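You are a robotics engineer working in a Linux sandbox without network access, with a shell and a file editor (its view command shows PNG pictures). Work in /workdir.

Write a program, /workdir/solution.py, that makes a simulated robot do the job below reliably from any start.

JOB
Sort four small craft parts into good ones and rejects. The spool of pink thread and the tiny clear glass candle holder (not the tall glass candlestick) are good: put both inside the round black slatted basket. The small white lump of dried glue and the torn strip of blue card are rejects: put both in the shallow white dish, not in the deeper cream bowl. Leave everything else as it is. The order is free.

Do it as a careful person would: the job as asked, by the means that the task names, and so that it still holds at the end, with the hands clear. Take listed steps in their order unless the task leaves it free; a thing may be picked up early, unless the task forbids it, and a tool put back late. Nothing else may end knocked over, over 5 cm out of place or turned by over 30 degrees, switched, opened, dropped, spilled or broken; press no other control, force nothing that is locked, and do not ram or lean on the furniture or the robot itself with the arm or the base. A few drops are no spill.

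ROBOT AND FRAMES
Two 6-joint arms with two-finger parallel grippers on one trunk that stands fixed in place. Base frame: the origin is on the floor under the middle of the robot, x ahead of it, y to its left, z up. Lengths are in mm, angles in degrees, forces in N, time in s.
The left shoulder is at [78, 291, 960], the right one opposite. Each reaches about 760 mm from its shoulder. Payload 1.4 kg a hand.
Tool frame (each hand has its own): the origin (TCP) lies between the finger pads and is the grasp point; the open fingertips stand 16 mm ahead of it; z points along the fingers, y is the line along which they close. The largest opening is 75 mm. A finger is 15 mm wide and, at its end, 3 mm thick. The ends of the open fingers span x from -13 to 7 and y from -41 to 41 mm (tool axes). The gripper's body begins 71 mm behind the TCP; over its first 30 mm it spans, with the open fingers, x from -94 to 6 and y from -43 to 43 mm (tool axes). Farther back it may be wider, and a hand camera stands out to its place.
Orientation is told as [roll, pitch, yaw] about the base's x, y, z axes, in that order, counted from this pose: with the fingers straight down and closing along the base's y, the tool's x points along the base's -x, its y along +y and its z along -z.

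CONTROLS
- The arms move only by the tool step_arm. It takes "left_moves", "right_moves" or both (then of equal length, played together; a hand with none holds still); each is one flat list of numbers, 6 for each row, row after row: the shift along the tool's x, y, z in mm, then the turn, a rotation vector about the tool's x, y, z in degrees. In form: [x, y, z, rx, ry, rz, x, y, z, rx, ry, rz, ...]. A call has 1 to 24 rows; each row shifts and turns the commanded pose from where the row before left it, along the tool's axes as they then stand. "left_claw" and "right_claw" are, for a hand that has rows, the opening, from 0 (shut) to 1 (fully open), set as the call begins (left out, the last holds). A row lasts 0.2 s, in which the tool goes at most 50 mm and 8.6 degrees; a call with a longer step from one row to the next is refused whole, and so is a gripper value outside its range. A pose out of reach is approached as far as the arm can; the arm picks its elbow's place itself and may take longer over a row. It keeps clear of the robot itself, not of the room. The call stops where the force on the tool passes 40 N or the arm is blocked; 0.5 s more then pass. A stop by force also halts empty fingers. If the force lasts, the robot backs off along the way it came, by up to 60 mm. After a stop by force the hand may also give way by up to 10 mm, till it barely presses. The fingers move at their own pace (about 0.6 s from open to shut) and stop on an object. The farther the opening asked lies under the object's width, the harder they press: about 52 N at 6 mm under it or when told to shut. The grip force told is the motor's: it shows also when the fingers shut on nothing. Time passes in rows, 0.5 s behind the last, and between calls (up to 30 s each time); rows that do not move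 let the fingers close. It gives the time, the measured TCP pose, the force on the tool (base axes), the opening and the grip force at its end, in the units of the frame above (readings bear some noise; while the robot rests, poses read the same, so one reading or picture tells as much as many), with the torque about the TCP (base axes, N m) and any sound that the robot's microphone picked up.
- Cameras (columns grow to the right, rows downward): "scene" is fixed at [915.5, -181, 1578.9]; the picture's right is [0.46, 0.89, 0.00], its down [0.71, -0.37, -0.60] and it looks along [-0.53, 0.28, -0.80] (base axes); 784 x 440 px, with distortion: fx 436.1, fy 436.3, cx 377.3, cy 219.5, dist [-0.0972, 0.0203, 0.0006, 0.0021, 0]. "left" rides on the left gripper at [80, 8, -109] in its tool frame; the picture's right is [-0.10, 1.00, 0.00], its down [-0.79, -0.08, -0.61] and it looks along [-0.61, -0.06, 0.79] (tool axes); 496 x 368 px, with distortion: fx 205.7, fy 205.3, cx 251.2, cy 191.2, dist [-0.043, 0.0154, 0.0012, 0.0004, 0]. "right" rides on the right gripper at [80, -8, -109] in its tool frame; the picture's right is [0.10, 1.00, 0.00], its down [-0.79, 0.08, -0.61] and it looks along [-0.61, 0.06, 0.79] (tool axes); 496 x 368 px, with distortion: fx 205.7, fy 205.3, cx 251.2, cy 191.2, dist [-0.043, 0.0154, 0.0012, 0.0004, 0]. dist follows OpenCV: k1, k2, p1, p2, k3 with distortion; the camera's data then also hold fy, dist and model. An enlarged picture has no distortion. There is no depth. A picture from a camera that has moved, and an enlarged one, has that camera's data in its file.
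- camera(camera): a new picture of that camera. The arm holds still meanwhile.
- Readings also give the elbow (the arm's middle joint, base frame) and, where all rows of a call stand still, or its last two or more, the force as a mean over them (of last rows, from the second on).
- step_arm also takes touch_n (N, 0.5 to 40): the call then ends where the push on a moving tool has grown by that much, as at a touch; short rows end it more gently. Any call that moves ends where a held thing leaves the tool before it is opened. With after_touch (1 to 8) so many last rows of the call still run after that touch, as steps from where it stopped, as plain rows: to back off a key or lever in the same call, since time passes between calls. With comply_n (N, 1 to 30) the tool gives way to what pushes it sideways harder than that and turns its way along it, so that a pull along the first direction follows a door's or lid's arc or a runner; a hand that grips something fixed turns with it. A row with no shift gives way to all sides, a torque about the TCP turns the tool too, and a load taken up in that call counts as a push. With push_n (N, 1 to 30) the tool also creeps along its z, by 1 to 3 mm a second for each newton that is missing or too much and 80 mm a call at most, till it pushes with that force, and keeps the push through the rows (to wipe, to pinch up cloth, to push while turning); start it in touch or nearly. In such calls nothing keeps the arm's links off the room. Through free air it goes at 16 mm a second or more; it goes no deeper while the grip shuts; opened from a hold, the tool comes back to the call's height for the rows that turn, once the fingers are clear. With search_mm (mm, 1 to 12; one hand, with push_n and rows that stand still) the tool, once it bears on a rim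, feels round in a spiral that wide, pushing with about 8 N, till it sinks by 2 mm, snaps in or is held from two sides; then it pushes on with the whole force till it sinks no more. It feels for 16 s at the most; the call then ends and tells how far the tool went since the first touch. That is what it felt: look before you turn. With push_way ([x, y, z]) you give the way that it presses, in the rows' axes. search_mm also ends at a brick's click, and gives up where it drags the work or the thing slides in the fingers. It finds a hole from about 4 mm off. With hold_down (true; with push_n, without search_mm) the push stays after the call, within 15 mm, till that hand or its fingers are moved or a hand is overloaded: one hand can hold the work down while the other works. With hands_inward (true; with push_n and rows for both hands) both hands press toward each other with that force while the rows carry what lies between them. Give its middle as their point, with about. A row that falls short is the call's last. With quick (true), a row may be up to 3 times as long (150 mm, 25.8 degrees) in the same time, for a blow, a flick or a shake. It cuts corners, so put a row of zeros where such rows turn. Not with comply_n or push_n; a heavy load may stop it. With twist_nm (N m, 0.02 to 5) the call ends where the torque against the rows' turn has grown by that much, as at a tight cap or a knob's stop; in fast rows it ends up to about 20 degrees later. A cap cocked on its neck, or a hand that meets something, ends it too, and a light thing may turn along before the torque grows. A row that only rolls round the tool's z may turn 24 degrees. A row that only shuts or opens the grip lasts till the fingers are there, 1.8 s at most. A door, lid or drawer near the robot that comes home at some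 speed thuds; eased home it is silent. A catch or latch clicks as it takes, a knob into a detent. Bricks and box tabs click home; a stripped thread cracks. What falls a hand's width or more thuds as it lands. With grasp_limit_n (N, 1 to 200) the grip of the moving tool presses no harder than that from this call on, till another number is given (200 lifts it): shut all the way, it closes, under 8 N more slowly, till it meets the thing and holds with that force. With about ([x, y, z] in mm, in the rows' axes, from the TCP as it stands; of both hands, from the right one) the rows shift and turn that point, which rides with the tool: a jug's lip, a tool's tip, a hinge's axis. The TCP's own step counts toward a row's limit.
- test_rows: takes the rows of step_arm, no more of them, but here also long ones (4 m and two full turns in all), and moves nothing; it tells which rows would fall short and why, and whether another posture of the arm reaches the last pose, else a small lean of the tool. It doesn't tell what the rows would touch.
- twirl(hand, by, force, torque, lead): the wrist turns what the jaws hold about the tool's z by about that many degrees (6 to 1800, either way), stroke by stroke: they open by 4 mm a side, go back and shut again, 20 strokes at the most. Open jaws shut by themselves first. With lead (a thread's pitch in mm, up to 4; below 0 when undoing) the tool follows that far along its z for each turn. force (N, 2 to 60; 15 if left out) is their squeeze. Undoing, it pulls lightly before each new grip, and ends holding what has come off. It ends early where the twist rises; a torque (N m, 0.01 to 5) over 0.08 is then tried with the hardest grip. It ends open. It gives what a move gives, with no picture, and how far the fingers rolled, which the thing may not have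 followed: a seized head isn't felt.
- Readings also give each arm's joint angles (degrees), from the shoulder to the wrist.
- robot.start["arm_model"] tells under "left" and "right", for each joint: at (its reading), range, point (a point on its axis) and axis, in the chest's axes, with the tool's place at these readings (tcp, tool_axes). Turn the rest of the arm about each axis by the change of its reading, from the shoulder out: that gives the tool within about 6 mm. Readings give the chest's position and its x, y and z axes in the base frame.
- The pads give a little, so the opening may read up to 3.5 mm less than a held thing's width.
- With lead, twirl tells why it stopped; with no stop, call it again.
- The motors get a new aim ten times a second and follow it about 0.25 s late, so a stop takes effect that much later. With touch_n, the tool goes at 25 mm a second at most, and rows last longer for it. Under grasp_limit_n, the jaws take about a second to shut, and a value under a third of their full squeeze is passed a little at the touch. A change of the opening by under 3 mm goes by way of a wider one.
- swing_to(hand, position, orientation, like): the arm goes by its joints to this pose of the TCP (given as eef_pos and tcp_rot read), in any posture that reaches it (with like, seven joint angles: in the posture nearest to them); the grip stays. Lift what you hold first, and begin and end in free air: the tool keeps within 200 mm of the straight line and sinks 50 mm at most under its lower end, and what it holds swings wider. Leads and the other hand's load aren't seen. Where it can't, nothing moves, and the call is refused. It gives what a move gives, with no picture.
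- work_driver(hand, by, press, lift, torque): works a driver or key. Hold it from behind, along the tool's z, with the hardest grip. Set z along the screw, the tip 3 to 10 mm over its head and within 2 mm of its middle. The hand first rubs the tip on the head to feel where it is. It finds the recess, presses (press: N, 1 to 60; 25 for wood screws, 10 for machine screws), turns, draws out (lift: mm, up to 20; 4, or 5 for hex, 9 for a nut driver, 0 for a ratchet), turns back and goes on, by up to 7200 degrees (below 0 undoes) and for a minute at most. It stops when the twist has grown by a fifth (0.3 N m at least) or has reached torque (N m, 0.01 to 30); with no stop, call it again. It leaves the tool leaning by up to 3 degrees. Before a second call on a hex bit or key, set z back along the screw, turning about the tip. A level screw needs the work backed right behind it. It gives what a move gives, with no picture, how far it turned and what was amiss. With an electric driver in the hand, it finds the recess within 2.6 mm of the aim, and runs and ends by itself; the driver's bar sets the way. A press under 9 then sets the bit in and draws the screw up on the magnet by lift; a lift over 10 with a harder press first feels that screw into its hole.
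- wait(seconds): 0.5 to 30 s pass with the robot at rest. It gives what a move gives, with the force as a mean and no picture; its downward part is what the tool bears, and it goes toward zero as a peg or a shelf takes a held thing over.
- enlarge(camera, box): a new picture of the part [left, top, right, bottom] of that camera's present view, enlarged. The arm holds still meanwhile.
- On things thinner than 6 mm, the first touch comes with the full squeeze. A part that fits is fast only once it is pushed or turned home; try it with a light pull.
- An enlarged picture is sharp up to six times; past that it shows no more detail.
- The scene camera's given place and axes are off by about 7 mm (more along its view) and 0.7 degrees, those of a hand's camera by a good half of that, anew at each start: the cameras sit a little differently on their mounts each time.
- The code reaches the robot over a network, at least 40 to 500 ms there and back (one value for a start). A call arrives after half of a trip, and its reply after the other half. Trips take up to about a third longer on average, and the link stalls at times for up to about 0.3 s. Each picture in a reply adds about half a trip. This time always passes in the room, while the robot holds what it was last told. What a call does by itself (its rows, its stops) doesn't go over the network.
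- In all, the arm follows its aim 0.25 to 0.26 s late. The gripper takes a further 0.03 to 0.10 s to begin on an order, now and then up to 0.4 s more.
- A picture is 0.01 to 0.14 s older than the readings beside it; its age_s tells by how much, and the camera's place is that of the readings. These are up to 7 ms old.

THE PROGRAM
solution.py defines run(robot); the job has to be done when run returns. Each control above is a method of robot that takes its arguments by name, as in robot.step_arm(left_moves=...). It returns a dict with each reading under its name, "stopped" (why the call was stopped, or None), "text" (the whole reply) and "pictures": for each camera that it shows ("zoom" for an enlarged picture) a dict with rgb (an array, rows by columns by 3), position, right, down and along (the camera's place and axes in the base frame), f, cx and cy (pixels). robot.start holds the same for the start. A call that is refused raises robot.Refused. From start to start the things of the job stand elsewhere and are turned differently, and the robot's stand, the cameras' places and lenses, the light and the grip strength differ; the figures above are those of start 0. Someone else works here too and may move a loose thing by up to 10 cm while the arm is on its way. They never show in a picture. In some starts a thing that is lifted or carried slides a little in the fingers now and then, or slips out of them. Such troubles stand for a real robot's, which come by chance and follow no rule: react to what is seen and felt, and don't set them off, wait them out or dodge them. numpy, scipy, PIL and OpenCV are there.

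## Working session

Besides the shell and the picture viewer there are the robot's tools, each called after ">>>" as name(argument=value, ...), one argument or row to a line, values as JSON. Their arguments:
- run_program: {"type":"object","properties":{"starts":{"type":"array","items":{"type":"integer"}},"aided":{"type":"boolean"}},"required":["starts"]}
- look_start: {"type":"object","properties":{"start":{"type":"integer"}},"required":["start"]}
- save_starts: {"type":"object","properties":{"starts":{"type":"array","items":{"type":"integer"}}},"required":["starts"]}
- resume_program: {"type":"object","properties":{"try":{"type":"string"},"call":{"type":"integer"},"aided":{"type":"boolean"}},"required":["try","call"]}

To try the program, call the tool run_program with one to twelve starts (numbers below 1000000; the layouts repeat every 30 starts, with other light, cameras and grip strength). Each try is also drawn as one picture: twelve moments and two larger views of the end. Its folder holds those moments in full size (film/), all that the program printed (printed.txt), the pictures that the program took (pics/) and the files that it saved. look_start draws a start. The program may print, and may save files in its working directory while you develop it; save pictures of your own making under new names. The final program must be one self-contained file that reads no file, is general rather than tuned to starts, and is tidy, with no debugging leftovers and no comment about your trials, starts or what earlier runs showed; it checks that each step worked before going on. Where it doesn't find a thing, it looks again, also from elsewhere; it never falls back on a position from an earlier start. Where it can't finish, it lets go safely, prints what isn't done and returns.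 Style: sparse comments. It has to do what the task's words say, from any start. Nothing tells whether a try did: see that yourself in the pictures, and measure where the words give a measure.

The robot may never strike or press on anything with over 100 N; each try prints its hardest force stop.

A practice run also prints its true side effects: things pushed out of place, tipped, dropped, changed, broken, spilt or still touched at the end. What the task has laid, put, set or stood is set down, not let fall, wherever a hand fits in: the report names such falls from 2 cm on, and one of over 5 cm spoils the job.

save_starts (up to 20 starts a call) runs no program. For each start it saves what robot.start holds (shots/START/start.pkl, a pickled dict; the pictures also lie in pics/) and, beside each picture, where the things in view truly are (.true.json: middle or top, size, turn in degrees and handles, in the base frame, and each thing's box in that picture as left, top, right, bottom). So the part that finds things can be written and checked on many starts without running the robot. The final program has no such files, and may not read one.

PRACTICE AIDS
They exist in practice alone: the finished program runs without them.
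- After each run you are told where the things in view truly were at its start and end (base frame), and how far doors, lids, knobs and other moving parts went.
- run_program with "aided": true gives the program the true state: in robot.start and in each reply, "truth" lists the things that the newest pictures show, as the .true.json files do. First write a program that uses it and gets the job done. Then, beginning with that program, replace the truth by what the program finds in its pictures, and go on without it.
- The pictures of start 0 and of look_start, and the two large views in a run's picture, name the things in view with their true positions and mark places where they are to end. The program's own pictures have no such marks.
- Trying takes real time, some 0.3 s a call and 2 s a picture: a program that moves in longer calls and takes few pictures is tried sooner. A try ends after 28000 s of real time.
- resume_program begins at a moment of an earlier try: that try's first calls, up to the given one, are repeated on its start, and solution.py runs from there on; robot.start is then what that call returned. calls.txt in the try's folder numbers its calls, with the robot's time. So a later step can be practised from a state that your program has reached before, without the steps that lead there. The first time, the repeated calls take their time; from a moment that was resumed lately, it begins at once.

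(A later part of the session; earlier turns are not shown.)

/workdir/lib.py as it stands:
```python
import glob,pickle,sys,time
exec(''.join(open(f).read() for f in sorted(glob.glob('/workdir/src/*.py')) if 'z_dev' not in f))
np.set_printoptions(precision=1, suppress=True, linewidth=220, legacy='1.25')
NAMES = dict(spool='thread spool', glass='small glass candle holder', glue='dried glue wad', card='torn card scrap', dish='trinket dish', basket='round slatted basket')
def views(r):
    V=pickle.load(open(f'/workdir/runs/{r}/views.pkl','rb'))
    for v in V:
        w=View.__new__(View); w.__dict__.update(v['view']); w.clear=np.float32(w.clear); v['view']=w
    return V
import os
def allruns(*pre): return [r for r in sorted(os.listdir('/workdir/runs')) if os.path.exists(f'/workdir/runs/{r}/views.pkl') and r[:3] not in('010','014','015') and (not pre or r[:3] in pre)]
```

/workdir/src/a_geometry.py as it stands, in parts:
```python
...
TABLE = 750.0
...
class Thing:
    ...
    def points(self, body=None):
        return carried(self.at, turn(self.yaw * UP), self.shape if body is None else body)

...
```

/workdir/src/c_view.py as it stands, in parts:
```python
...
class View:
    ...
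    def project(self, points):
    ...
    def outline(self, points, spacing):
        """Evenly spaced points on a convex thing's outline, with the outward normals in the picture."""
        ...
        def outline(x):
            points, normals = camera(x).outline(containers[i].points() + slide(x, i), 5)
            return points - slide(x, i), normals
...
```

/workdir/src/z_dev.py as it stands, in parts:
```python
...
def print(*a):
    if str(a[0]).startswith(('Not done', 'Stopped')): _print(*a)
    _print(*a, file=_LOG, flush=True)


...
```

```bash
cd /workdir && cat runs/016_start0/dev.txt; echo ======; cat runs/016_start9/dev.txt
```

```text
SURVEY ['glass', 'spool', 'card', 'glue']
! follow #1 scene ['basket 1.57 at [667.  -2.] yaw 0 err [-0.3 -0. ]', 'dish 0.94 at [551. 107.] yaw 0 err [0.3 0. ]']
  sight glass 0.85 at [370.  29.] yaw 0 err [0.6 2.7]
  sight spool 0.84 at [423.  51.] yaw 0 err [0.8 1.5]
  sight card 0.93 at [462. -47.] yaw 53 err [1.2 1.4] eyaw 0
  sight card 0.93 at [461. -47.] yaw 53 err [0.4 1. ] eyaw 0
  sight glue 1.10 at [302. 128.] yaw 80 err [1.9 0.9] eyaw -1
  sight card 0.93 at [462. -47.] yaw 53 err [1.2 1.4] eyaw 0
  sight card 0.93 at [462. -47.] yaw 53 err [1.4 1.3] eyaw 0
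OVER [558.3  19.9 750. ]
  look #8 ['basket', 'dish'] twist [-0.9 -0.6 -2.1] shift [-2.6  1.1  1.4] mounts 1
PICK glass 16.5 glass 0.85 at [370.  29.] yaw 0 err [0.9 2.6]
  plan tilt 45 yaw 0 roll 0 gap 56 r 451 skew 46
  look #10 ['basket', 'dish'] twist [-0.1 -0.1 -2.7] shift [-3.3 -3.9 -3.7] mounts 2
  spot glass 0.93 at [364.  25.] yaw 0 err [-5.5 -1.6] (close 0.93)
  plan tilt 45 yaw 0 roll 0 gap 56 r 444 skew 46
  MOVED thread spool [414.0, 54.0, 771.0] [435.0, 111.0, 771.0] call 13
  look #14 ['basket'] twist [ 0.  -0.1 -2.5] shift [-4.2 -5.8 -2.9] mounts 2
  MOVED thread spool [436.0, 114.0, 771.0] [447.0, 142.0, 771.0] call 15
  spot glass 0.94 at [364.  25.] yaw 0 err [-5.6 -1.8] (close 0.94)
  plan tilt 45 yaw 0 roll 0 gap 56 r 444 skew 46
  down    #17 tips 16.0 cmd [-1.1  0.5 -2.8] F [-1.5 -1.6  3.5] gap 56.1 0.0 obj(tool) [ 4.6 -3.1 21.2] z 764.0 tilt 0
  shut    #18 tips 16.8 cmd [-2.  -0.3 -3.6] F [-1.  -2.3  2. ] gap 30.9 14.7 obj(tool) [ 5.6 -2.2 21.5] z 764.0 tilt 0
  picked  #20 tips 58.3 cmd [2.8 4.  8.4] F [-0.3 -0.1 -3. ] gap 30.9 14.6 obj(tool) [ 6.9 -1.3 22.2] z 804.0 tilt 1
  fall 2 cost 9
  look #23 ['basket'] twist [ 1.3  0.5 -2.6] shift [-5.2 -2.3 -1.6] mounts 2
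  fall 1 cost 8
  MOVED round slatted basket [660.0, 2.0, 788.0] [664.0, 3.0, 788.0] call 32
  lowered #33 tips 28.4 cmd [-2.4 -0.9 -6.6] F [ 0.6 -0.3  1.1] gap 30.9 14.2 obj(tool) [ 8.7 -0.2 21.9] z 774.0 tilt 12
  inside glass glass 1.00 at [706.  10.] yaw 0 err [-3.8  1.2]
PICK spool 66.7 spool 0.84 at [423.  51.] yaw 0 err [-29.7 -86.4]
  plan tilt 45 yaw 0 roll 0 gap 54 r 505 skew 44
  look #44 ['basket', 'dish'] twist [ 0.1 -0.1 -3.7] shift [-2.7  0.2 -3.3] mounts 3
  sight spool 0.84 at [452. 138.] yaw 0 err [-1.   0.1]
  spot spool 0.84 at [452. 138.] yaw 0 err [-1.   0.1] (close 0.04)
  plan tilt 45 yaw 0 roll 0 gap 54 r 587 skew 48
  look #47 ['basket', 'dish'] twist [-0.2  0.6 -3.2] shift [ 2.1 -2.5 -3.1] mounts 4
  spot spool 0.90 at [454. 139.] yaw 0 err [1.1 1.2] (close 0.90)
  plan tilt 45 yaw 0 roll 0 gap 54 r 589 skew 48
  look #51 ['basket', 'dish'] twist [-0.4  0.4 -3. ] shift [ 1.5 -2.9 -3.6] mounts 4
  spot spool 0.78 at [454. 139.] yaw 0 err [1.1 1.2] (close 0.78)
  plan tilt 45 yaw 0 roll 0 gap 54 r 589 skew 48
  down    #54 tips 27.0 cmd [-2.5 -2.6 -7.9] F [-0.2  0.5  2. ] gap 54.4 0.0 obj(tool) [15.4 -0.1 16.1] z 771.0 tilt 0
  shut    #55 tips 25.5 cmd [-1.4 -2.9 -6.4] F [0.  0.1 1.6] gap 27.1 15.6 obj(tool) [13.9  1.6 15.6] z 771.0 tilt 0
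  picked  #57 tips 61.1 cmd [ 2.4  2.8 14.2] F [ 0.7  0.3 -2.4] gap 27.1 15.6 obj(tool) [14.   1.2 16.5] z 806.0 tilt 1
  fall 0 cost 0
  look #59 ['basket'] twist [ 0.3  0.9 -3.1] shift [-3.5  0.6 -1.1] mounts 4
  fall 0 cost 0
  ! heldup [48, 25, 12, 0] #68 tips 52.2 cmd [-0.7 -1.5 -7.9] F [-8.6 -4.   0.9] gap 27.1 15.5 obj(tool) [11.7 -1.3 18.7] z 797.0 tilt 3
  ! notlowered #68 tips 52.2 cmd [-0.7 -1.5 -7.9] F [-8.6 -4.   0.9] gap 27.1 15.5 obj(tool) [11.7 -1.3 18.7] z 797.0 tilt 3
  fall 0 cost 0
  look #72 ['basket', 'dish'] twist [ 0.3  0.8 -3.5] shift [-2.9 -1.9 -1.9] mounts 4
  fall 0 cost 0
  ! heldup (93.68779873553217, 73.68779873553217) #75 tips 116.6 cmd [ 0.2 -0.1 -6.3] F [3.5 1.6 0.8] gap 27.1 15.3 obj(tool) [10.7 -1.2 18.7] z 862.0 tilt 4
  ! notlowered #75 tips 116.6 cmd [ 0.2 -0.1 -6.3] F [3.5 1.6 0.8] gap 27.1 15.3 obj(tool) [10.7 -1.2 18.7] z 862.0 tilt 4
  fall 0 cost 0
  look #79 ['basket', 'dish'] twist [ 0.4  0.8 -3.6] shift [-2.5 -2.4 -1.5] mounts 4
  fall 0 cost 0
  ! heldup [48, 25, 12, 0] #85 tips 68.6 cmd [ 1.5  0.7 -5.3] F [-8.6 -3.9  0. ] gap 27.1 15.1 obj(tool) [10.9  0.5 18.6] z 814.0 tilt 3
  ! notlowered #85 tips 68.6 cmd [ 1.5  0.7 -5.3] F [-8.6 -3.9  0. ] gap 27.1 15.1 obj(tool) [10.9  0.5 18.6] z 814.0 tilt 3
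  fall 0 cost 0
  look #89 ['basket', 'dish'] twist [ 0.5  0.6 -3.5] shift [-3.  -2.1 -1.8] mounts 4
  fall 0 cost 0
  lowered #98 tips 30.5 cmd [-2.2 -1.3 -5.5] F [8.1 4.1 0.5] gap 27.1 15.3 obj(tool) [10.9 -0.9 18.6] z 776.0 tilt 1
  inside spool spool 1.00 at [681.  -8.] yaw 0 err [11.3 -5.3]
PICK card 155.5 card 0.93 at [462. -47.] yaw 53 err [3.9 1.4] eyaw 0
  plan tilt 18 yaw 7 roll 20 gap 42 r 474 skew 0
  look #109 ['basket', 'dish'] twist [-0.5 -0.6 -3.6] shift [-3.4  0.  -1.5] mounts 5
  spot card 0.86 at [457. -45.] yaw 53 err [-0.6  3.2] eyaw 0 (close 0.86)
  plan tilt 18 yaw 7 roll 19 gap 42 r 471 skew 0
  look #113 ['basket', 'dish'] twist [-0.4 -0.7 -3.3] shift [-2.9  0.2 -2. ] mounts 5
  spot card 0.82 at [457. -47.] yaw 53 err [-0.9  1.4] eyaw 0 (close 0.82)
  plan tilt 18 yaw 7 roll 20 gap 42 r 470 skew 0
  down    #118 tips -1.6 cmd [-0.7 -2.6 -9.5] F [-2.2 -1.3  4.8] gap 42.2 0.0 obj(tool) [-1.6 -1.5  7.9] z 759.0 tilt 0
  MOVED torn card scrap [452.0, -44.0, 759.0] [457.0, -46.0, 759.0] call 119
  shut    #119 tips -1.0 cmd [ -4.7  -2.9 -10.1] F [-2.8 -1.7  3.9] gap 16.0 3.9 obj(tool) [-0.2 -3.6  8.1] z 759.0 tilt 0
  picked  #121 tips 38.3 cmd [ 2.9  1.9 10.8] F [-0.1 -0.3 -2.2] gap 16.0 3.5 obj(tool) [ 0.7 -2.8  9. ] z 797.0 tilt 0
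  fall 9 cost 17
  look #123 ['basket', 'dish'] twist [-0.9  0.3 -3.5] shift [ 1.8 -6.3 -4. ] mounts 5
  fall 12 cost 17
  look #126 ['basket', 'dish'] twist [-0.1  0.5 -3.1] shift [ 1.8 -2.7 -3.2] mounts 5
  fall 11 cost 17
  look #129 ['basket', 'dish'] twist [-0.1  0.3 -3.2] shift [-0.4  0.1 -2.5] mounts 5
  fall 10 cost 17
  look #132 ['basket', 'dish'] twist [-0.1  0.2 -3.6] shift [ 1.9 -2.4 -3. ] mounts 5
  fall 10 cost 17
  lowered #141 tips 16.9 cmd [-0.4 -3.2 -5.4] F [-6.  -5.   1.7] gap 12.8 5.8 obj(tool) [ 1.8  1.4 13.6] z 772.0 tilt 10
  inside card card 0.91 at [549. 121.] yaw 47 err [1.1 3.4] eyaw 5
PICK glue 222.7 glue 1.10 at [302. 128.] yaw 80 err [5.3 1.5] eyaw -1
  plan tilt 18 yaw 6 roll 19 gap 64 r 491 skew 0
  look #152 ['dish'] twist [-1.7 -0.2 -3. ] shift [ 2.6 -1.3 -2.8] mounts 5
  spot glue 1.03 at [298. 130.] yaw 80 err [1.5 4.2] eyaw -1 (close 1.03)
  plan tilt 18 yaw 6 roll 18 gap 64 r 491 skew 0
  look #156 ['dish'] twist [-2.8 -0.6 -3. ] shift [ 2.1 -1.2 -3.2] mounts 5
  spot glue 1.11 at [298. 130.] yaw 80 err [1.4 4.2] eyaw -1 (close 1.11)
  plan tilt 18 yaw 6 roll 18 gap 64 r 491 skew 0
  down    #161 tips 1.0 cmd [ -0.8  -4.4 -10.9] F [-1.  -0.8  4.7] gap 63.2 0.2 obj(tool) [ 6.7  1.1 10.8] z 756.0 tilt 19
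  shut    #162 tips 0.6 cmd [ -3.9  -6.4 -10.7] F [-1.6 -2.7  4.4] gap 36.5 12.5 obj(tool) [9.6 1.7 9.4] z 756.0 tilt 19
  picked  #164 tips 38.1 cmd [ 0.5  1.6 12.6] F [ 0.3 -0.3 -2.8] gap 36.5 12.1 obj(tool) [ 9.3  1.3 11.2] z 792.0 tilt 20
  fall 5 cost 20
  look #166 ['basket', 'dish'] twist [-1.1  0.8 -3.2] shift [-0. -3. -4.] mounts 5
  fall 9 cost 20
  lowered #174 tips 9.4 cmd [-1.4 -0.2 -0.6] F [2.1 0.  0.8] gap 36.5 12.3 obj(tool) [6.9 2.6 9.2] z 774.0 tilt 39
  MOVED dried glue wad [566.0, 97.0, 774.0] [564.0, 103.0, 767.0] call 175
  inside glue glue 1.00 at [570. 100.] yaw 0 err [1.5 1.7] eyaw 55
  inside glass glass 1.00 at [706.  11.] yaw 0 err [-3.2  2.3]
  inside spool spool 1.00 at [681.  -7.] yaw 0 err [12.1 -4.9]
  inside card card 0.80 at [549. 119.] yaw 46 err [1.  3.9] eyaw 4
  inside glue glue 1.00 at [570. 100.] yaw 0 err [1.5 1.7] eyaw 55
end cpu 21
======
SURVEY ['glass', 'spool', 'card', 'glue']
! follow #1 scene ['basket 1.44 at [714. -73.] yaw 0 err [-0.5 -0.3]', 'dish 0.82 at [567.  77.] yaw 0 err [0.5 0.3]']
  sight glass 0.88 at [423.  32.] yaw 0 err [-4.1  2.4]
  sight spool 0.84 at [479. -26.] yaw 0 err [-1.6  1.7]
  sight card 0.86 at [ 469. -127.] yaw 53 err [-4.5 -0.4] eyaw -2
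  sight card 0.85 at [ 469. -126.] yaw 53 err [-4.4  0.1] eyaw -2
  sight glue 0.94 at [375. -46.] yaw 190 err [-5.5  2.4] eyaw -1
  sight glass 0.86 at [423.  32.] yaw 0 err [-3.5  2.8]
  sight spool 0.84 at [480. -25.] yaw 0 err [-0.8  2.1]
  sight card 0.62 at [ 469. -127.] yaw 56 err [-4.4 -0.8] eyaw 1
  sight glass 0.87 at [423.  32.] yaw 0 err [-4.1  2.4]
  sight spool 0.84 at [479. -26.] yaw 0 err [-1.6  1.7]
  sight glue 0.96 at [375. -46.] yaw 190 err [-5.5  2.4] eyaw -1
  sight glass 0.84 at [424.  33.] yaw 0 err [-3.2  3.2]
  sight spool 0.84 at [480. -25.] yaw 0 err [-0.8  2.1]
OVER [587.5 -25.5 750. ]
  look #9 ['basket', 'dish'] twist [ 2.3  0.4 -1. ] shift [-9.1  9.5  0.9] mounts 0
PICK glass 21.4 glass 0.88 at [423.  32.] yaw 0 err [-5.   2.6]
  plan tilt 45 yaw 0 roll 0 gap 56 r 491 skew 42
  MOVED thread spool [496.0, -24.0, 771.0] [455.0, -97.0, 771.0] call 10
  look #11 ['basket', 'dish'] twist [ 1.9  0.7 -0.9] shift [-4.9  1.6 -1.5] mounts 1
  spot glass 1.01 at [424.  34.] yaw 0 err [-3.2  3.7] (close 1.01)
  plan tilt 45 yaw 0 roll 0 gap 56 r 494 skew 42
  look #15 ['basket', 'dish'] twist [ 1.8  0.8 -0.3] shift [-5.4 -0.5 -0.1] mounts 1
  spot glass 0.94 at [423.  33.] yaw 0 err [-4.6  3. ] (close 0.94)
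  plan tilt 45 yaw 0 roll 0 gap 56 r 492 skew 42
  down    #18 tips 17.3 cmd [-2.4 -0.1 -5.6] F [ 0.6 -0.2  2.8] gap 56.0 0.1 obj(tool) [ 9.7 -5.4 18.1] z 764.0 tilt 0
  shut    #19 tips 16.6 cmd [-1.9  0.4 -4.9] F [-0.9 -0.3  1.3] gap 31.0 15.6 obj(tool) [ 8.6 -5.4 18.1] z 764.0 tilt 0
  picked  #21 tips 55.6 cmd [ 3.9  4.4 10.9] F [ 1.2  0.5 -2.3] gap 31.0 15.9 obj(tool) [ 9.4 -4.4 18.7] z 802.0 tilt 1
  fall 25 cost 31
  look #24 ['basket'] twist [ 1.8  0.6 -0.5] shift [-4.7 -4.6  3.5] mounts 1
  fall 26 cost 31
  lowered #33 tips 49.2 cmd [ 0.7  0.1 -5.1] F [-1.4 -0.9  0.8] gap 31.0 15.4 obj(tool) [ 8.4 -3.5 22.2] z 795.0 tilt 14
  MOVED small glass candle holder [744.0, -80.0, 795.0] [755.0, -76.0, 768.0] call 34
  inside glass glass 1.00 at [741. -97.] yaw 0 err [  0.5 -18.8]
PICK spool 68.7 spool 0.84 at [480. -25.] yaw 0 err [39.6 74.1]
  plan tilt 45 yaw 0 roll 0 gap 54 r 501 skew 33
  look #44 ['basket', 'dish'] twist [ 2.3  0.5 -0.1] shift [-6.3 -1.   1.1] mounts 2
! lost none (close 0.17)
  ! failed #48 tips 146.9 cmd [1.7 1.8 8.9] F [ 0.2  0.5 -2.2] gap 75.0 0.2 obj(tool) [147.4 -44.3  54.8] z 771.0 tilt 0
! not inside spool none
SURVEY ['spool']
  sight spool 0.85 at [436. -99.] yaw 0 err [-4.8  0.7]
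  sight spool 0.85 at [436. -99.] yaw 0 err [-4.8  0.7]
PICK spool 93.2 spool 0.85 at [436. -99.] yaw 0 err [-4.8  0.7]
  plan tilt 45 yaw 0 roll 0 gap 54 r 426 skew 28
  look #61 ['basket', 'dish'] twist [2.4 0.1 0.1] shift [-8.6  0.2  1.3] mounts 3
  spot spool 0.86 at [436. -98.] yaw 0 err [-4.5  1.9] (close 0.86)
  plan tilt 45 yaw 0 roll 0 gap 54 r 427 skew 28
! follow #65 hand ['basket 1.44 at [717. -72.] yaw 0 err [-11.8 -12.4]', 'dish 0.47 at [580.  89.] yaw 0 err [0. 0.]']
  look #65 ['basket'] twist [2.4 0.1 0.3] shift [-23.  -12.4   2. ] mounts 3
  spot spool 0.85 at [434. -99.] yaw 0 err [-19.4 -11.2] (close 0.85)
  plan tilt 45 yaw 0 roll 0 gap 54 r 424 skew 28
  down    #68 tips 26.9 cmd [-1.2 -1.5 -4.8] F [0.1 0.5 1.3] gap 54.0 0.1 obj(tool) [-2.4  1.  33.9] z 771.0 tilt 0
  shut    #69 tips 26.0 cmd [-1.  -1.1 -3.9] F [-1.3 -0.3  1.8] gap 26.9 16.4 obj(tool) [-4.4 -0.1 33.1] z 772.0 tilt 0
  picked  #71 tips 69.3 cmd [3.4 1.6 6.6] F [ 0.8  0.4 -2.3] gap 26.9 16.3 obj(tool) [-3.   0.2 32.9] z 814.0 tilt 1
  fall 15 cost 19
  look #73 ['basket'] twist [1.9 0.8 0.3] shift [-15.1 -14.9   2.8] mounts 3
  fall 6 cost 12
  MOVED small glass candle holder [755.0, -76.0, 768.0] [760.0, -75.0, 768.0] call 80
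  ! heldup [48, 25, 12, 0] #80 tips 61.2 cmd [ -4.9  -1.2 -19.8] F [-1.7 -0.1  2.1] gap 26.9 16.0 obj(tool) [ 4.4  5.  32.6] z 806.0 tilt 17
  ! notlowered #80 tips 61.2 cmd [ -4.9  -1.2 -19.8] F [-1.7 -0.1  2.1] gap 26.9 16.0 obj(tool) [ 4.4  5.  32.6] z 806.0 tilt 17
  fall 6 cost 12
  look #84 ['basket'] twist [1.9 0.6 0.3] shift [-14.9 -16.7   1.5] mounts 3
  fall 6 cost 12
  ! heldup (89.92982386958249, 69.92982386958249) #87 tips 126.0 cmd [ 0.4 -1.7 -9.9] F [-1.3  0.6  1.8] gap 26.9 16.7 obj(tool) [ 3.7  7.9 31.5] z 872.0 tilt 18
  ! notlowered #87 tips 126.0 cmd [ 0.4 -1.7 -9.9] F [-1.3  0.6  1.8] gap 26.9 16.7 obj(tool) [ 3.7  7.9 31.5] z 872.0 tilt 18
  fall 6 cost 12
  look #91 ['basket'] twist [1.6 1.1 0.3] shift [-13.7 -16.6   2.2] mounts 3
  fall 5 cost 11
  MOVED small glass candle holder [760.0, -75.0, 768.0] [766.0, -73.0, 768.0] call 99
  MOVED small glass candle holder [766.0, -73.0, 768.0] [773.0, -71.0, 768.0] call 100
  ! heldup [48, 25, 12, 0] #100 tips 58.2 cmd [0. 0. 0.] F [-3.3 -1.2  4.9] gap 26.9 16.2 obj(tool) [ 3.8  5.4 31.7] z 804.0 tilt 19
  ! notlowered #100 tips 58.2 cmd [0. 0. 0.] F [-3.3 -1.2  4.9] gap 26.9 16.2 obj(tool) [ 3.8  5.4 31.7] z 804.0 tilt 19
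  MOVED small glass candle holder [773.0, -71.0, 768.0] [768.0, -72.0, 772.0] call 101
  fall 5 cost 11
  MOVED small glass candle holder [768.0, -72.0, 772.0] [769.0, -72.0, 768.0] call 103
  look #104 ['basket'] twist [ 1.9  1.2 -0.2] shift [-15.1 -17.8   1.4] mounts 3
  fall 6 cost 12
  MOVED small glass candle holder [772.0, -71.0, 768.0] [777.0, -69.0, 768.0] call 113
  ! heldup [48, 25, 12, 0] #113 tips 54.2 cmd [ -6.1  -2.8 -31.1] F [-9.5 -3.7  4.2] gap 26.9 16.3 obj(tool) [ 2.2  7.2 31.9] z 801.0 tilt 18
  ! notlowered #113 tips 54.2 cmd [ -6.1  -2.8 -31.1] F [-9.5 -3.7  4.2] gap 26.9 16.3 obj(tool) [ 2.2  7.2 31.9] z 801.0 tilt 18
  ! putback #115 tips 80.5 cmd [ 5.   1.2 13.3] F [ 1.   0.9 -2.1] gap 26.9 17.3 obj(tool) [ 3.7  6.8 32.3] z 825.0 tilt 15
! follow #126 scene ['basket 1.44 at [715. -71.] yaw 0 err [-3.1 -0.2]', 'dish 0.82 at [567.  77.] yaw 0 err [3.1 0.2]']
! not inside spool none
SURVEY ['spool']
  sight spool 0.86 at [431. -95.] yaw 0 err [-1.7  1.3]
  sight spool 0.86 at [431. -95.] yaw 0 err [-1.7  1.3]
PICK spool 193.5 spool 0.86 at [431. -95.] yaw 0 err [-1.7  1.3]
  plan tilt 45 yaw 0 roll 0 gap 54 r 423 skew 28
  look #135 ['basket', 'dish'] twist [2.6 0.2 0.1] shift [-7.3 -0.9  0.7] mounts 4
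  spot spool 0.87 at [428. -95.] yaw 0 err [-4.5  1.3] (close 0.87)
  plan tilt 45 yaw 0 roll 0 gap 54 r 421 skew 29
  look #139 ['basket'] twist [ 2.6 -0.   0.3] shift [-10.8  -0.6   0.3] mounts 4
  spot spool 0.77 at [423. -98.] yaw 0 err [-9.9 -1. ] (close 0.77)
  plan tilt 45 yaw 0 roll 0 gap 54 r 415 skew 29
  down    #142 tips 28.1 cmd [  2.2  -1.3 -12.7] F [-0.4  0.1  2.5] gap 54.0 0.0 obj(tool) [ 8.3 -4.4 24.8] z 771.0 tilt 0
  shut    #143 tips 26.0 cmd [  4.1   0.3 -10.6] F [-1.6  0.2  1.1] gap 27.1 14.8 obj(tool) [ 4.4 -4.1 24.3] z 772.0 tilt 0
  picked  #145 tips 76.6 cmd [ 5.6  2.8 -0.8] F [-0.8  0.  -2.6] gap 27.1 15.0 obj(tool) [ 5.9 -4.4 24.6] z 821.0 tilt 2
  fall 17 cost 22
  look #147 ['basket'] twist [2.1 0.5 0.1] shift [-2.4 -3.9  2.2] mounts 4
  fall 11 cost 17
  look #150 ['basket'] twist [ 1.6  0.9 -0.7] shift [-0.9 -6.8  2.2] mounts 4
  fall 8 cost 15
  MOVED round slatted basket [736.0, -68.0, 788.0] [742.0, -67.0, 788.0] call 158
  MOVED small glass candle holder [777.0, -70.0, 768.0] [783.0, -68.0, 768.0] call 158
  ! heldup [48, 25, 12, 0] #158 tips 57.5 cmd [ -3.7  -1.  -26. ] F [-14.1  -5.2   5.1] gap 27.1 14.7 obj(tool) [10.9  3.  18.5] z 803.0 tilt 21
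  ! notlowered #158 tips 57.5 cmd [ -3.7  -1.  -26. ] F [-14.1  -5.2   5.1] gap 27.1 14.7 obj(tool) [10.9  3.  18.5] z 803.0 tilt 21
  fall 8 cost 15
  look #162 ['basket'] twist [ 1.8  0.8 -0.9] shift [-4.4 -6.5  1.8] mounts 4
  fall 16 cost 20
  lowered #172 tips 50.6 cmd [ 2.5  2.2 -8. ] F [-7.4 -2.7  1.9] gap 27.1 14.6 obj(tool) [ 8.1  0.  24.3] z 796.0 tilt 17
  MOVED thread spool [748.0, -61.0, 796.0] [751.0, -58.0, 775.0] call 173
  inside spool spool 1.00 at [742. -54.] yaw 0 err [11.6  7.1]
PICK card 264.4 card 0.86 at [ 469. -127.] yaw 53 err [ 0.3 -0. ] eyaw -2
  plan tilt 17 yaw 10 roll 29 gap 42 r 444 skew 0
  look #183 ['basket', 'dish'] twist [ 3.1  0.3 -1.5] shift [-5.4 -3.1  1.4] mounts 5
  spot card 0.90 at [ 467. -126.] yaw 53 err [-1.9  0.7] eyaw -2 (close 0.90)
  plan tilt 17 yaw 10 roll 29 gap 42 r 442 skew 0
  look #187 ['basket'] twist [ 4.  -0.1 -1.6] shift [-4.9 -2.5 -1.3] mounts 5
  spot card 0.85 at [ 465. -127.] yaw 53 err [-3.4 -0.4] eyaw -2 (close 0.85)
  plan tilt 17 yaw 10 roll 29 gap 42 r 440 skew 0
  down    #193 tips -3.0 cmd [  1.1   1.4 -20.5] F [0.5 0.1 6.3] gap 42.1 0.1 obj(tool) [-4.  -2.   7.3] z 759.0 tilt 0
  shut    #194 tips -1.6 cmd [ -0.1  -0.7 -22. ] F [-3.1 -1.8  4.4] gap 15.6 4.3 obj(tool) [-1.7 -3.1  8.1] z 759.0 tilt 1
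  picked  #196 tips 46.1 cmd [6.7 3.7 2.3] F [ 0.9  0.1 -2.3] gap 15.5 3.2 obj(tool) [-1.3 -1.8  9.5] z 805.0 tilt 2
  fall 12 cost 21
  look #198 ['dish'] twist [ 1.8  1.6 -1.7] shift [-0.4 -5.   1.5] mounts 5
  fall 9 cost 17
  look #201 ['dish'] twist [ 1.5  1.9 -1.5] shift [-0.2 -3.8  1.4] mounts 5
  fall 9 cost 17
  lowered #210 tips 13.0 cmd [  1.   -1.4 -17. ] F [-5.4 -3.5  2.1] gap 15.2 4.6 obj(tool) [2.4 1.9 9.1] z 774.0 tilt 24
  MOVED torn card scrap [572.0, 75.0, 774.0] [578.0, 78.0, 770.0] call 211
  inside card card 0.82 at [559.  74.] yaw 127 err [2.5 2.3] eyaw 1
PICK glue 325.6 glue 0.96 at [375. -46.] yaw 190 err [-0.8  2.9] eyaw -1
  plan tilt 17 yaw -9 roll -28 gap 64 r 404 skew 0
  look #221 ['basket', 'dish'] twist [ 2.8  1.8 -1.1] shift [-2.9  0.6  1.7] mounts 6
  spot glue 0.88 at [378. -46.] yaw 193 err [1.6 3.3] eyaw 2 (close 0.88)
  plan tilt 17 yaw -8 roll -25 gap 64 r 406 skew 0
  look #225 ['dish'] twist [ 2.7  1.6 -0.8] shift [-3.5  0.5  0.9] mounts 6
  spot glue 0.71 at [377. -46.] yaw 190 err [0.7 3. ] eyaw -1 (close 0.71)
  plan tilt 17 yaw -9 roll -28 gap 64 r 406 skew 0
  down    #230 tips 1.1 cmd [  8.    4.4 -16.6] F [-3.2 -2.   5. ] gap 63.5 0.0 obj(tool) [ 0.3 -1.4 13.2] z 756.0 tilt 19
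  shut    #231 tips 1.3 cmd [  3.6   2.5 -16.8] F [-0.5 -0.6  3.9] gap 35.0 14.7 obj(tool) [ 4.9 -2.5 11.7] z 756.0 tilt 19
  picked  #233 tips 52.3 cmd [ 5.4  4.4 -1.2] F [ 0.7  0.5 -3.1] gap 35.0 14.9 obj(tool) [ 6.3 -1.6 12.6] z 806.0 tilt 16
  fall 19 cost 24
  look #235 ['basket', 'dish'] twist [ 2.2  1.4 -0.3] shift [-2.1 -1.5  0.4] mounts 6
  fall 19 cost 24
  lowered #241 tips 25.4 cmd [  3.3  -0.6 -11.8] F [1.9 1.3 1.7] gap 35.0 14.6 obj(tool) [ 6.8 -1.6 10.5] z 780.0 tilt 32
  MOVED dried glue wad [563.0, 62.0, 780.0] [569.0, 66.0, 766.0] call 242
  MOVED torn card scrap [576.0, 76.0, 770.0] [586.0, 85.0, 770.0] call 242
  inside glue glue 1.00 at [553.  64.] yaw 0 err [3.4 1.6] eyaw -45
  inside spool spool 1.00 at [742. -54.] yaw 0 err [11.3  7.6]
! not inside glass none
  inside glue glue 1.00 at [553.  63.] yaw 0 err [3.8 1.4] eyaw -45
  inside card card 0.72 at [568.  83.] yaw 130 err [2.3 1.7] eyaw 1
SURVEY ['glass']
end cpu 35
```

View /workdir/runs/016_start0/film.png

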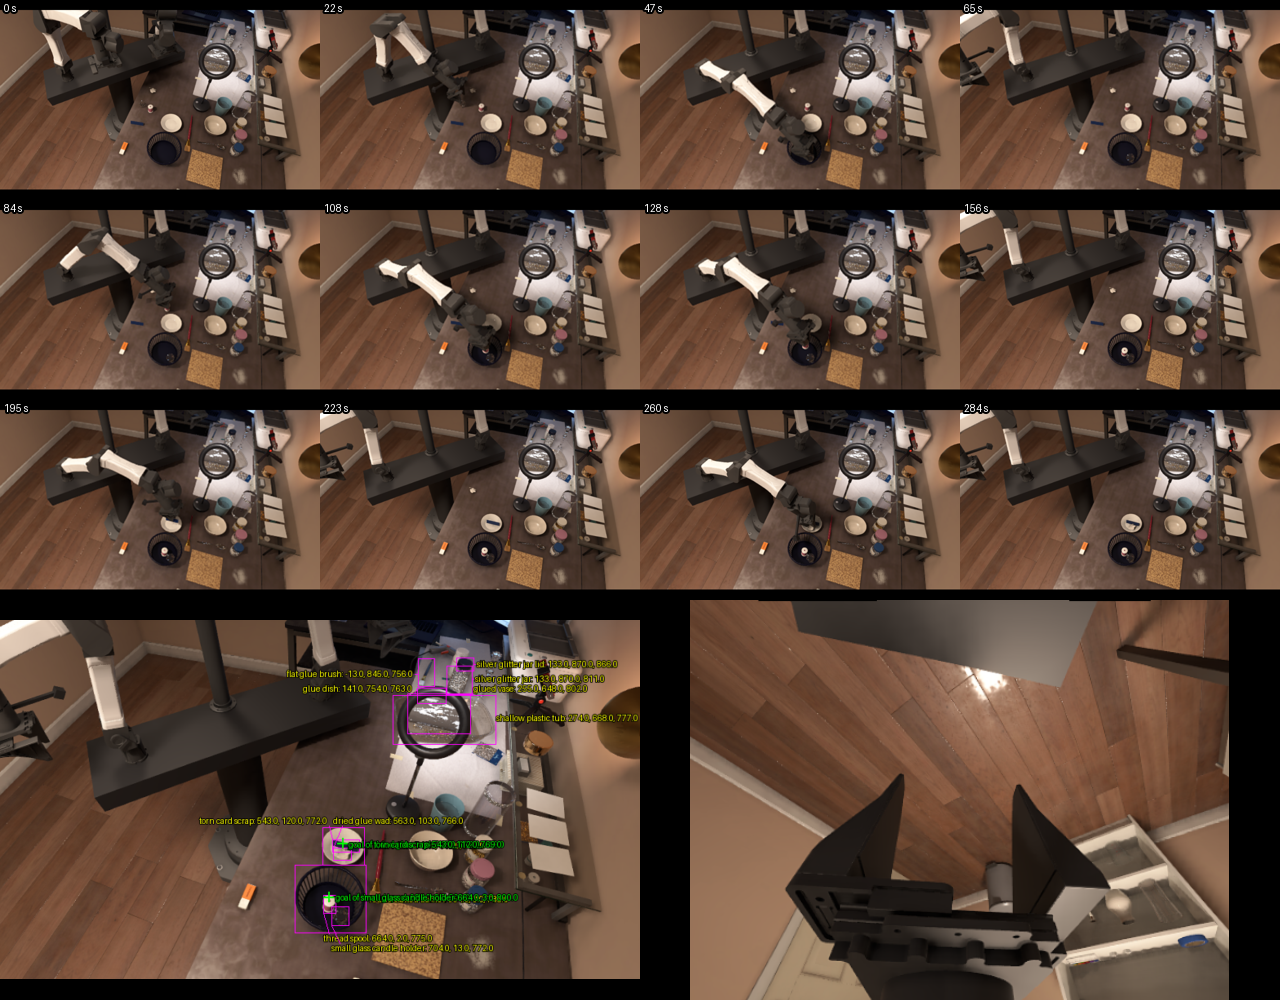

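```bash
cd /workdir && sed -n 58,100p runs/016_start0/calls.txt | cut -c1-260; cat > show.py <<'E'
from lib import *
r=sys.argv[1]; calls=[int(a) for a in sys.argv[2:]]
ims=[]
for v in views(r):
    if v['call'] in calls:
        w=v['view']; im=w.rgb.copy()
        im[w.clear==0]=im[w.clear==0]*0.6+np.array([0,0,40])
        for k,(at,yaw,ly,sc) in v['things'].items():
            t=Thing(k,at,yaw,ly,at[2]-TABLE); P,_=w.outline(t.points(),6)
            for u in w.project(P) if len(P) else []: cv2.circle(im,tuple(int(x) for x in u),1,(0,255,0),-1)
        for k,n in NAMES.items():
            if n in v['truth']:
                u=w.project(np.array(v['truth'][n]['centre'])+v['offset']); cv2.drawMarker(im,tuple(int(x) for x in u),(255,255,0),cv2.MARKER_CROSS,8)
        s=440/im.shape[0]; im=cv2.resize(im,None,fx=s,fy=s); im=np.pad(im,((0,0),(0,784-im.shape[1]),(0,0)))[:440]
        cv2.putText(im,'%d %s'%(v['call'],v['tag']),(5,18),0,0.6,(255,255,0),1); ims.append(im)
while len(ims)%2: ims.append(0*ims[0])
cv2.imwrite('o.png',np.vstack([np.hstack(ims[i:i+2]) for i in range(0,len(ims),2)])[...,::-1])
E
python3 -c "
from lib import *
print([(v['call'],v['tag']) for v in views('016_start9')])"; python3 show.py 016_start9 41 42 44 65 73 251 252 253
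```

```text
58 96.5 s step_arm
59 96.6 s camera
60 97.5 s step_arm
61 98.9 s step_arm
62 100.1 s step_arm
63 100.9 s step_arm
64 101.0 s camera
65 102.6 s step_arm
66 104.0 s step_arm
67 104.8 s step_arm
68 105.9 s step_arm
69 107.5 s step_arm
70 108.3 s step_arm
71 110.3 s step_arm
72 110.3 s camera
73 111.3 s step_arm
74 112.3 s step_arm
75 113.7 s step_arm
76 115.3 s step_arm
77 116.1 s step_arm
78 117.6 s step_arm
79 117.7 s camera
80 118.7 s step_arm
81 119.9 s step_arm
82 121.5 s step_arm
83 121.6 s camera
84 123.1 s step_arm
85 124.2 s step_arm
86 125.8 s step_arm
87 126.6 s step_arm
88 128.3 s step_arm
89 128.4 s camera
90 129.4 s step_arm
91 130.3 s step_arm
92 131.7 s step_arm
93 131.8 s camera
94 133.7 s step_arm
95 135.1 s step_arm
96 136.1 s step_arm
97 137.1 s step_arm
98 137.2 s camera
99 139.1 s step_arm
100 142.3 s step_arm
[(2, 'sight'), (3, 'sight'), (4, 'sight'), (5, 'sight'), (9, 'hand'), (11, 'hand'), (12, 'close'), (15, 'hand'), (16, 'close'), (24, 'hand'), (41, 'inside'), (44, 'hand'), (45, 'close'), (53, 'inside'), (55, 'sight'), (56, 'sight'), (57, 'sight'), (58, 'sight'), (61, 'hand'), (62, 'close'), (65, 'hand'), (66, 'close'), (73, 'hand'), (84, 'hand'), (91, 'hand'), (104, 'hand'), (127, 'inside'), (129, 'sight'), (130, 'sight'), (131, 'sight'), (132, 'sight'), (135, 'hand'), (136, 'close'), (139, 'hand'), (140, 'close'), (147, 'hand'), (150, 'hand'), (162, 'hand'), (180, 'inside'), (183, 'hand'), (184, 'close'), (187, 'hand'), (188, 'close'), (198, 'hand'), (201, 'hand'), (219, 'inside'), (221, 'hand'), (222, 'close'), (225, 'hand'), (226, 'close'), (235, 'hand'), (249, 'inside'), (252, 'inside'), (253, 'inside'), (255, 'sight'), (256, 'sight'), (257, 'sight'), (258, 'sight')]
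```

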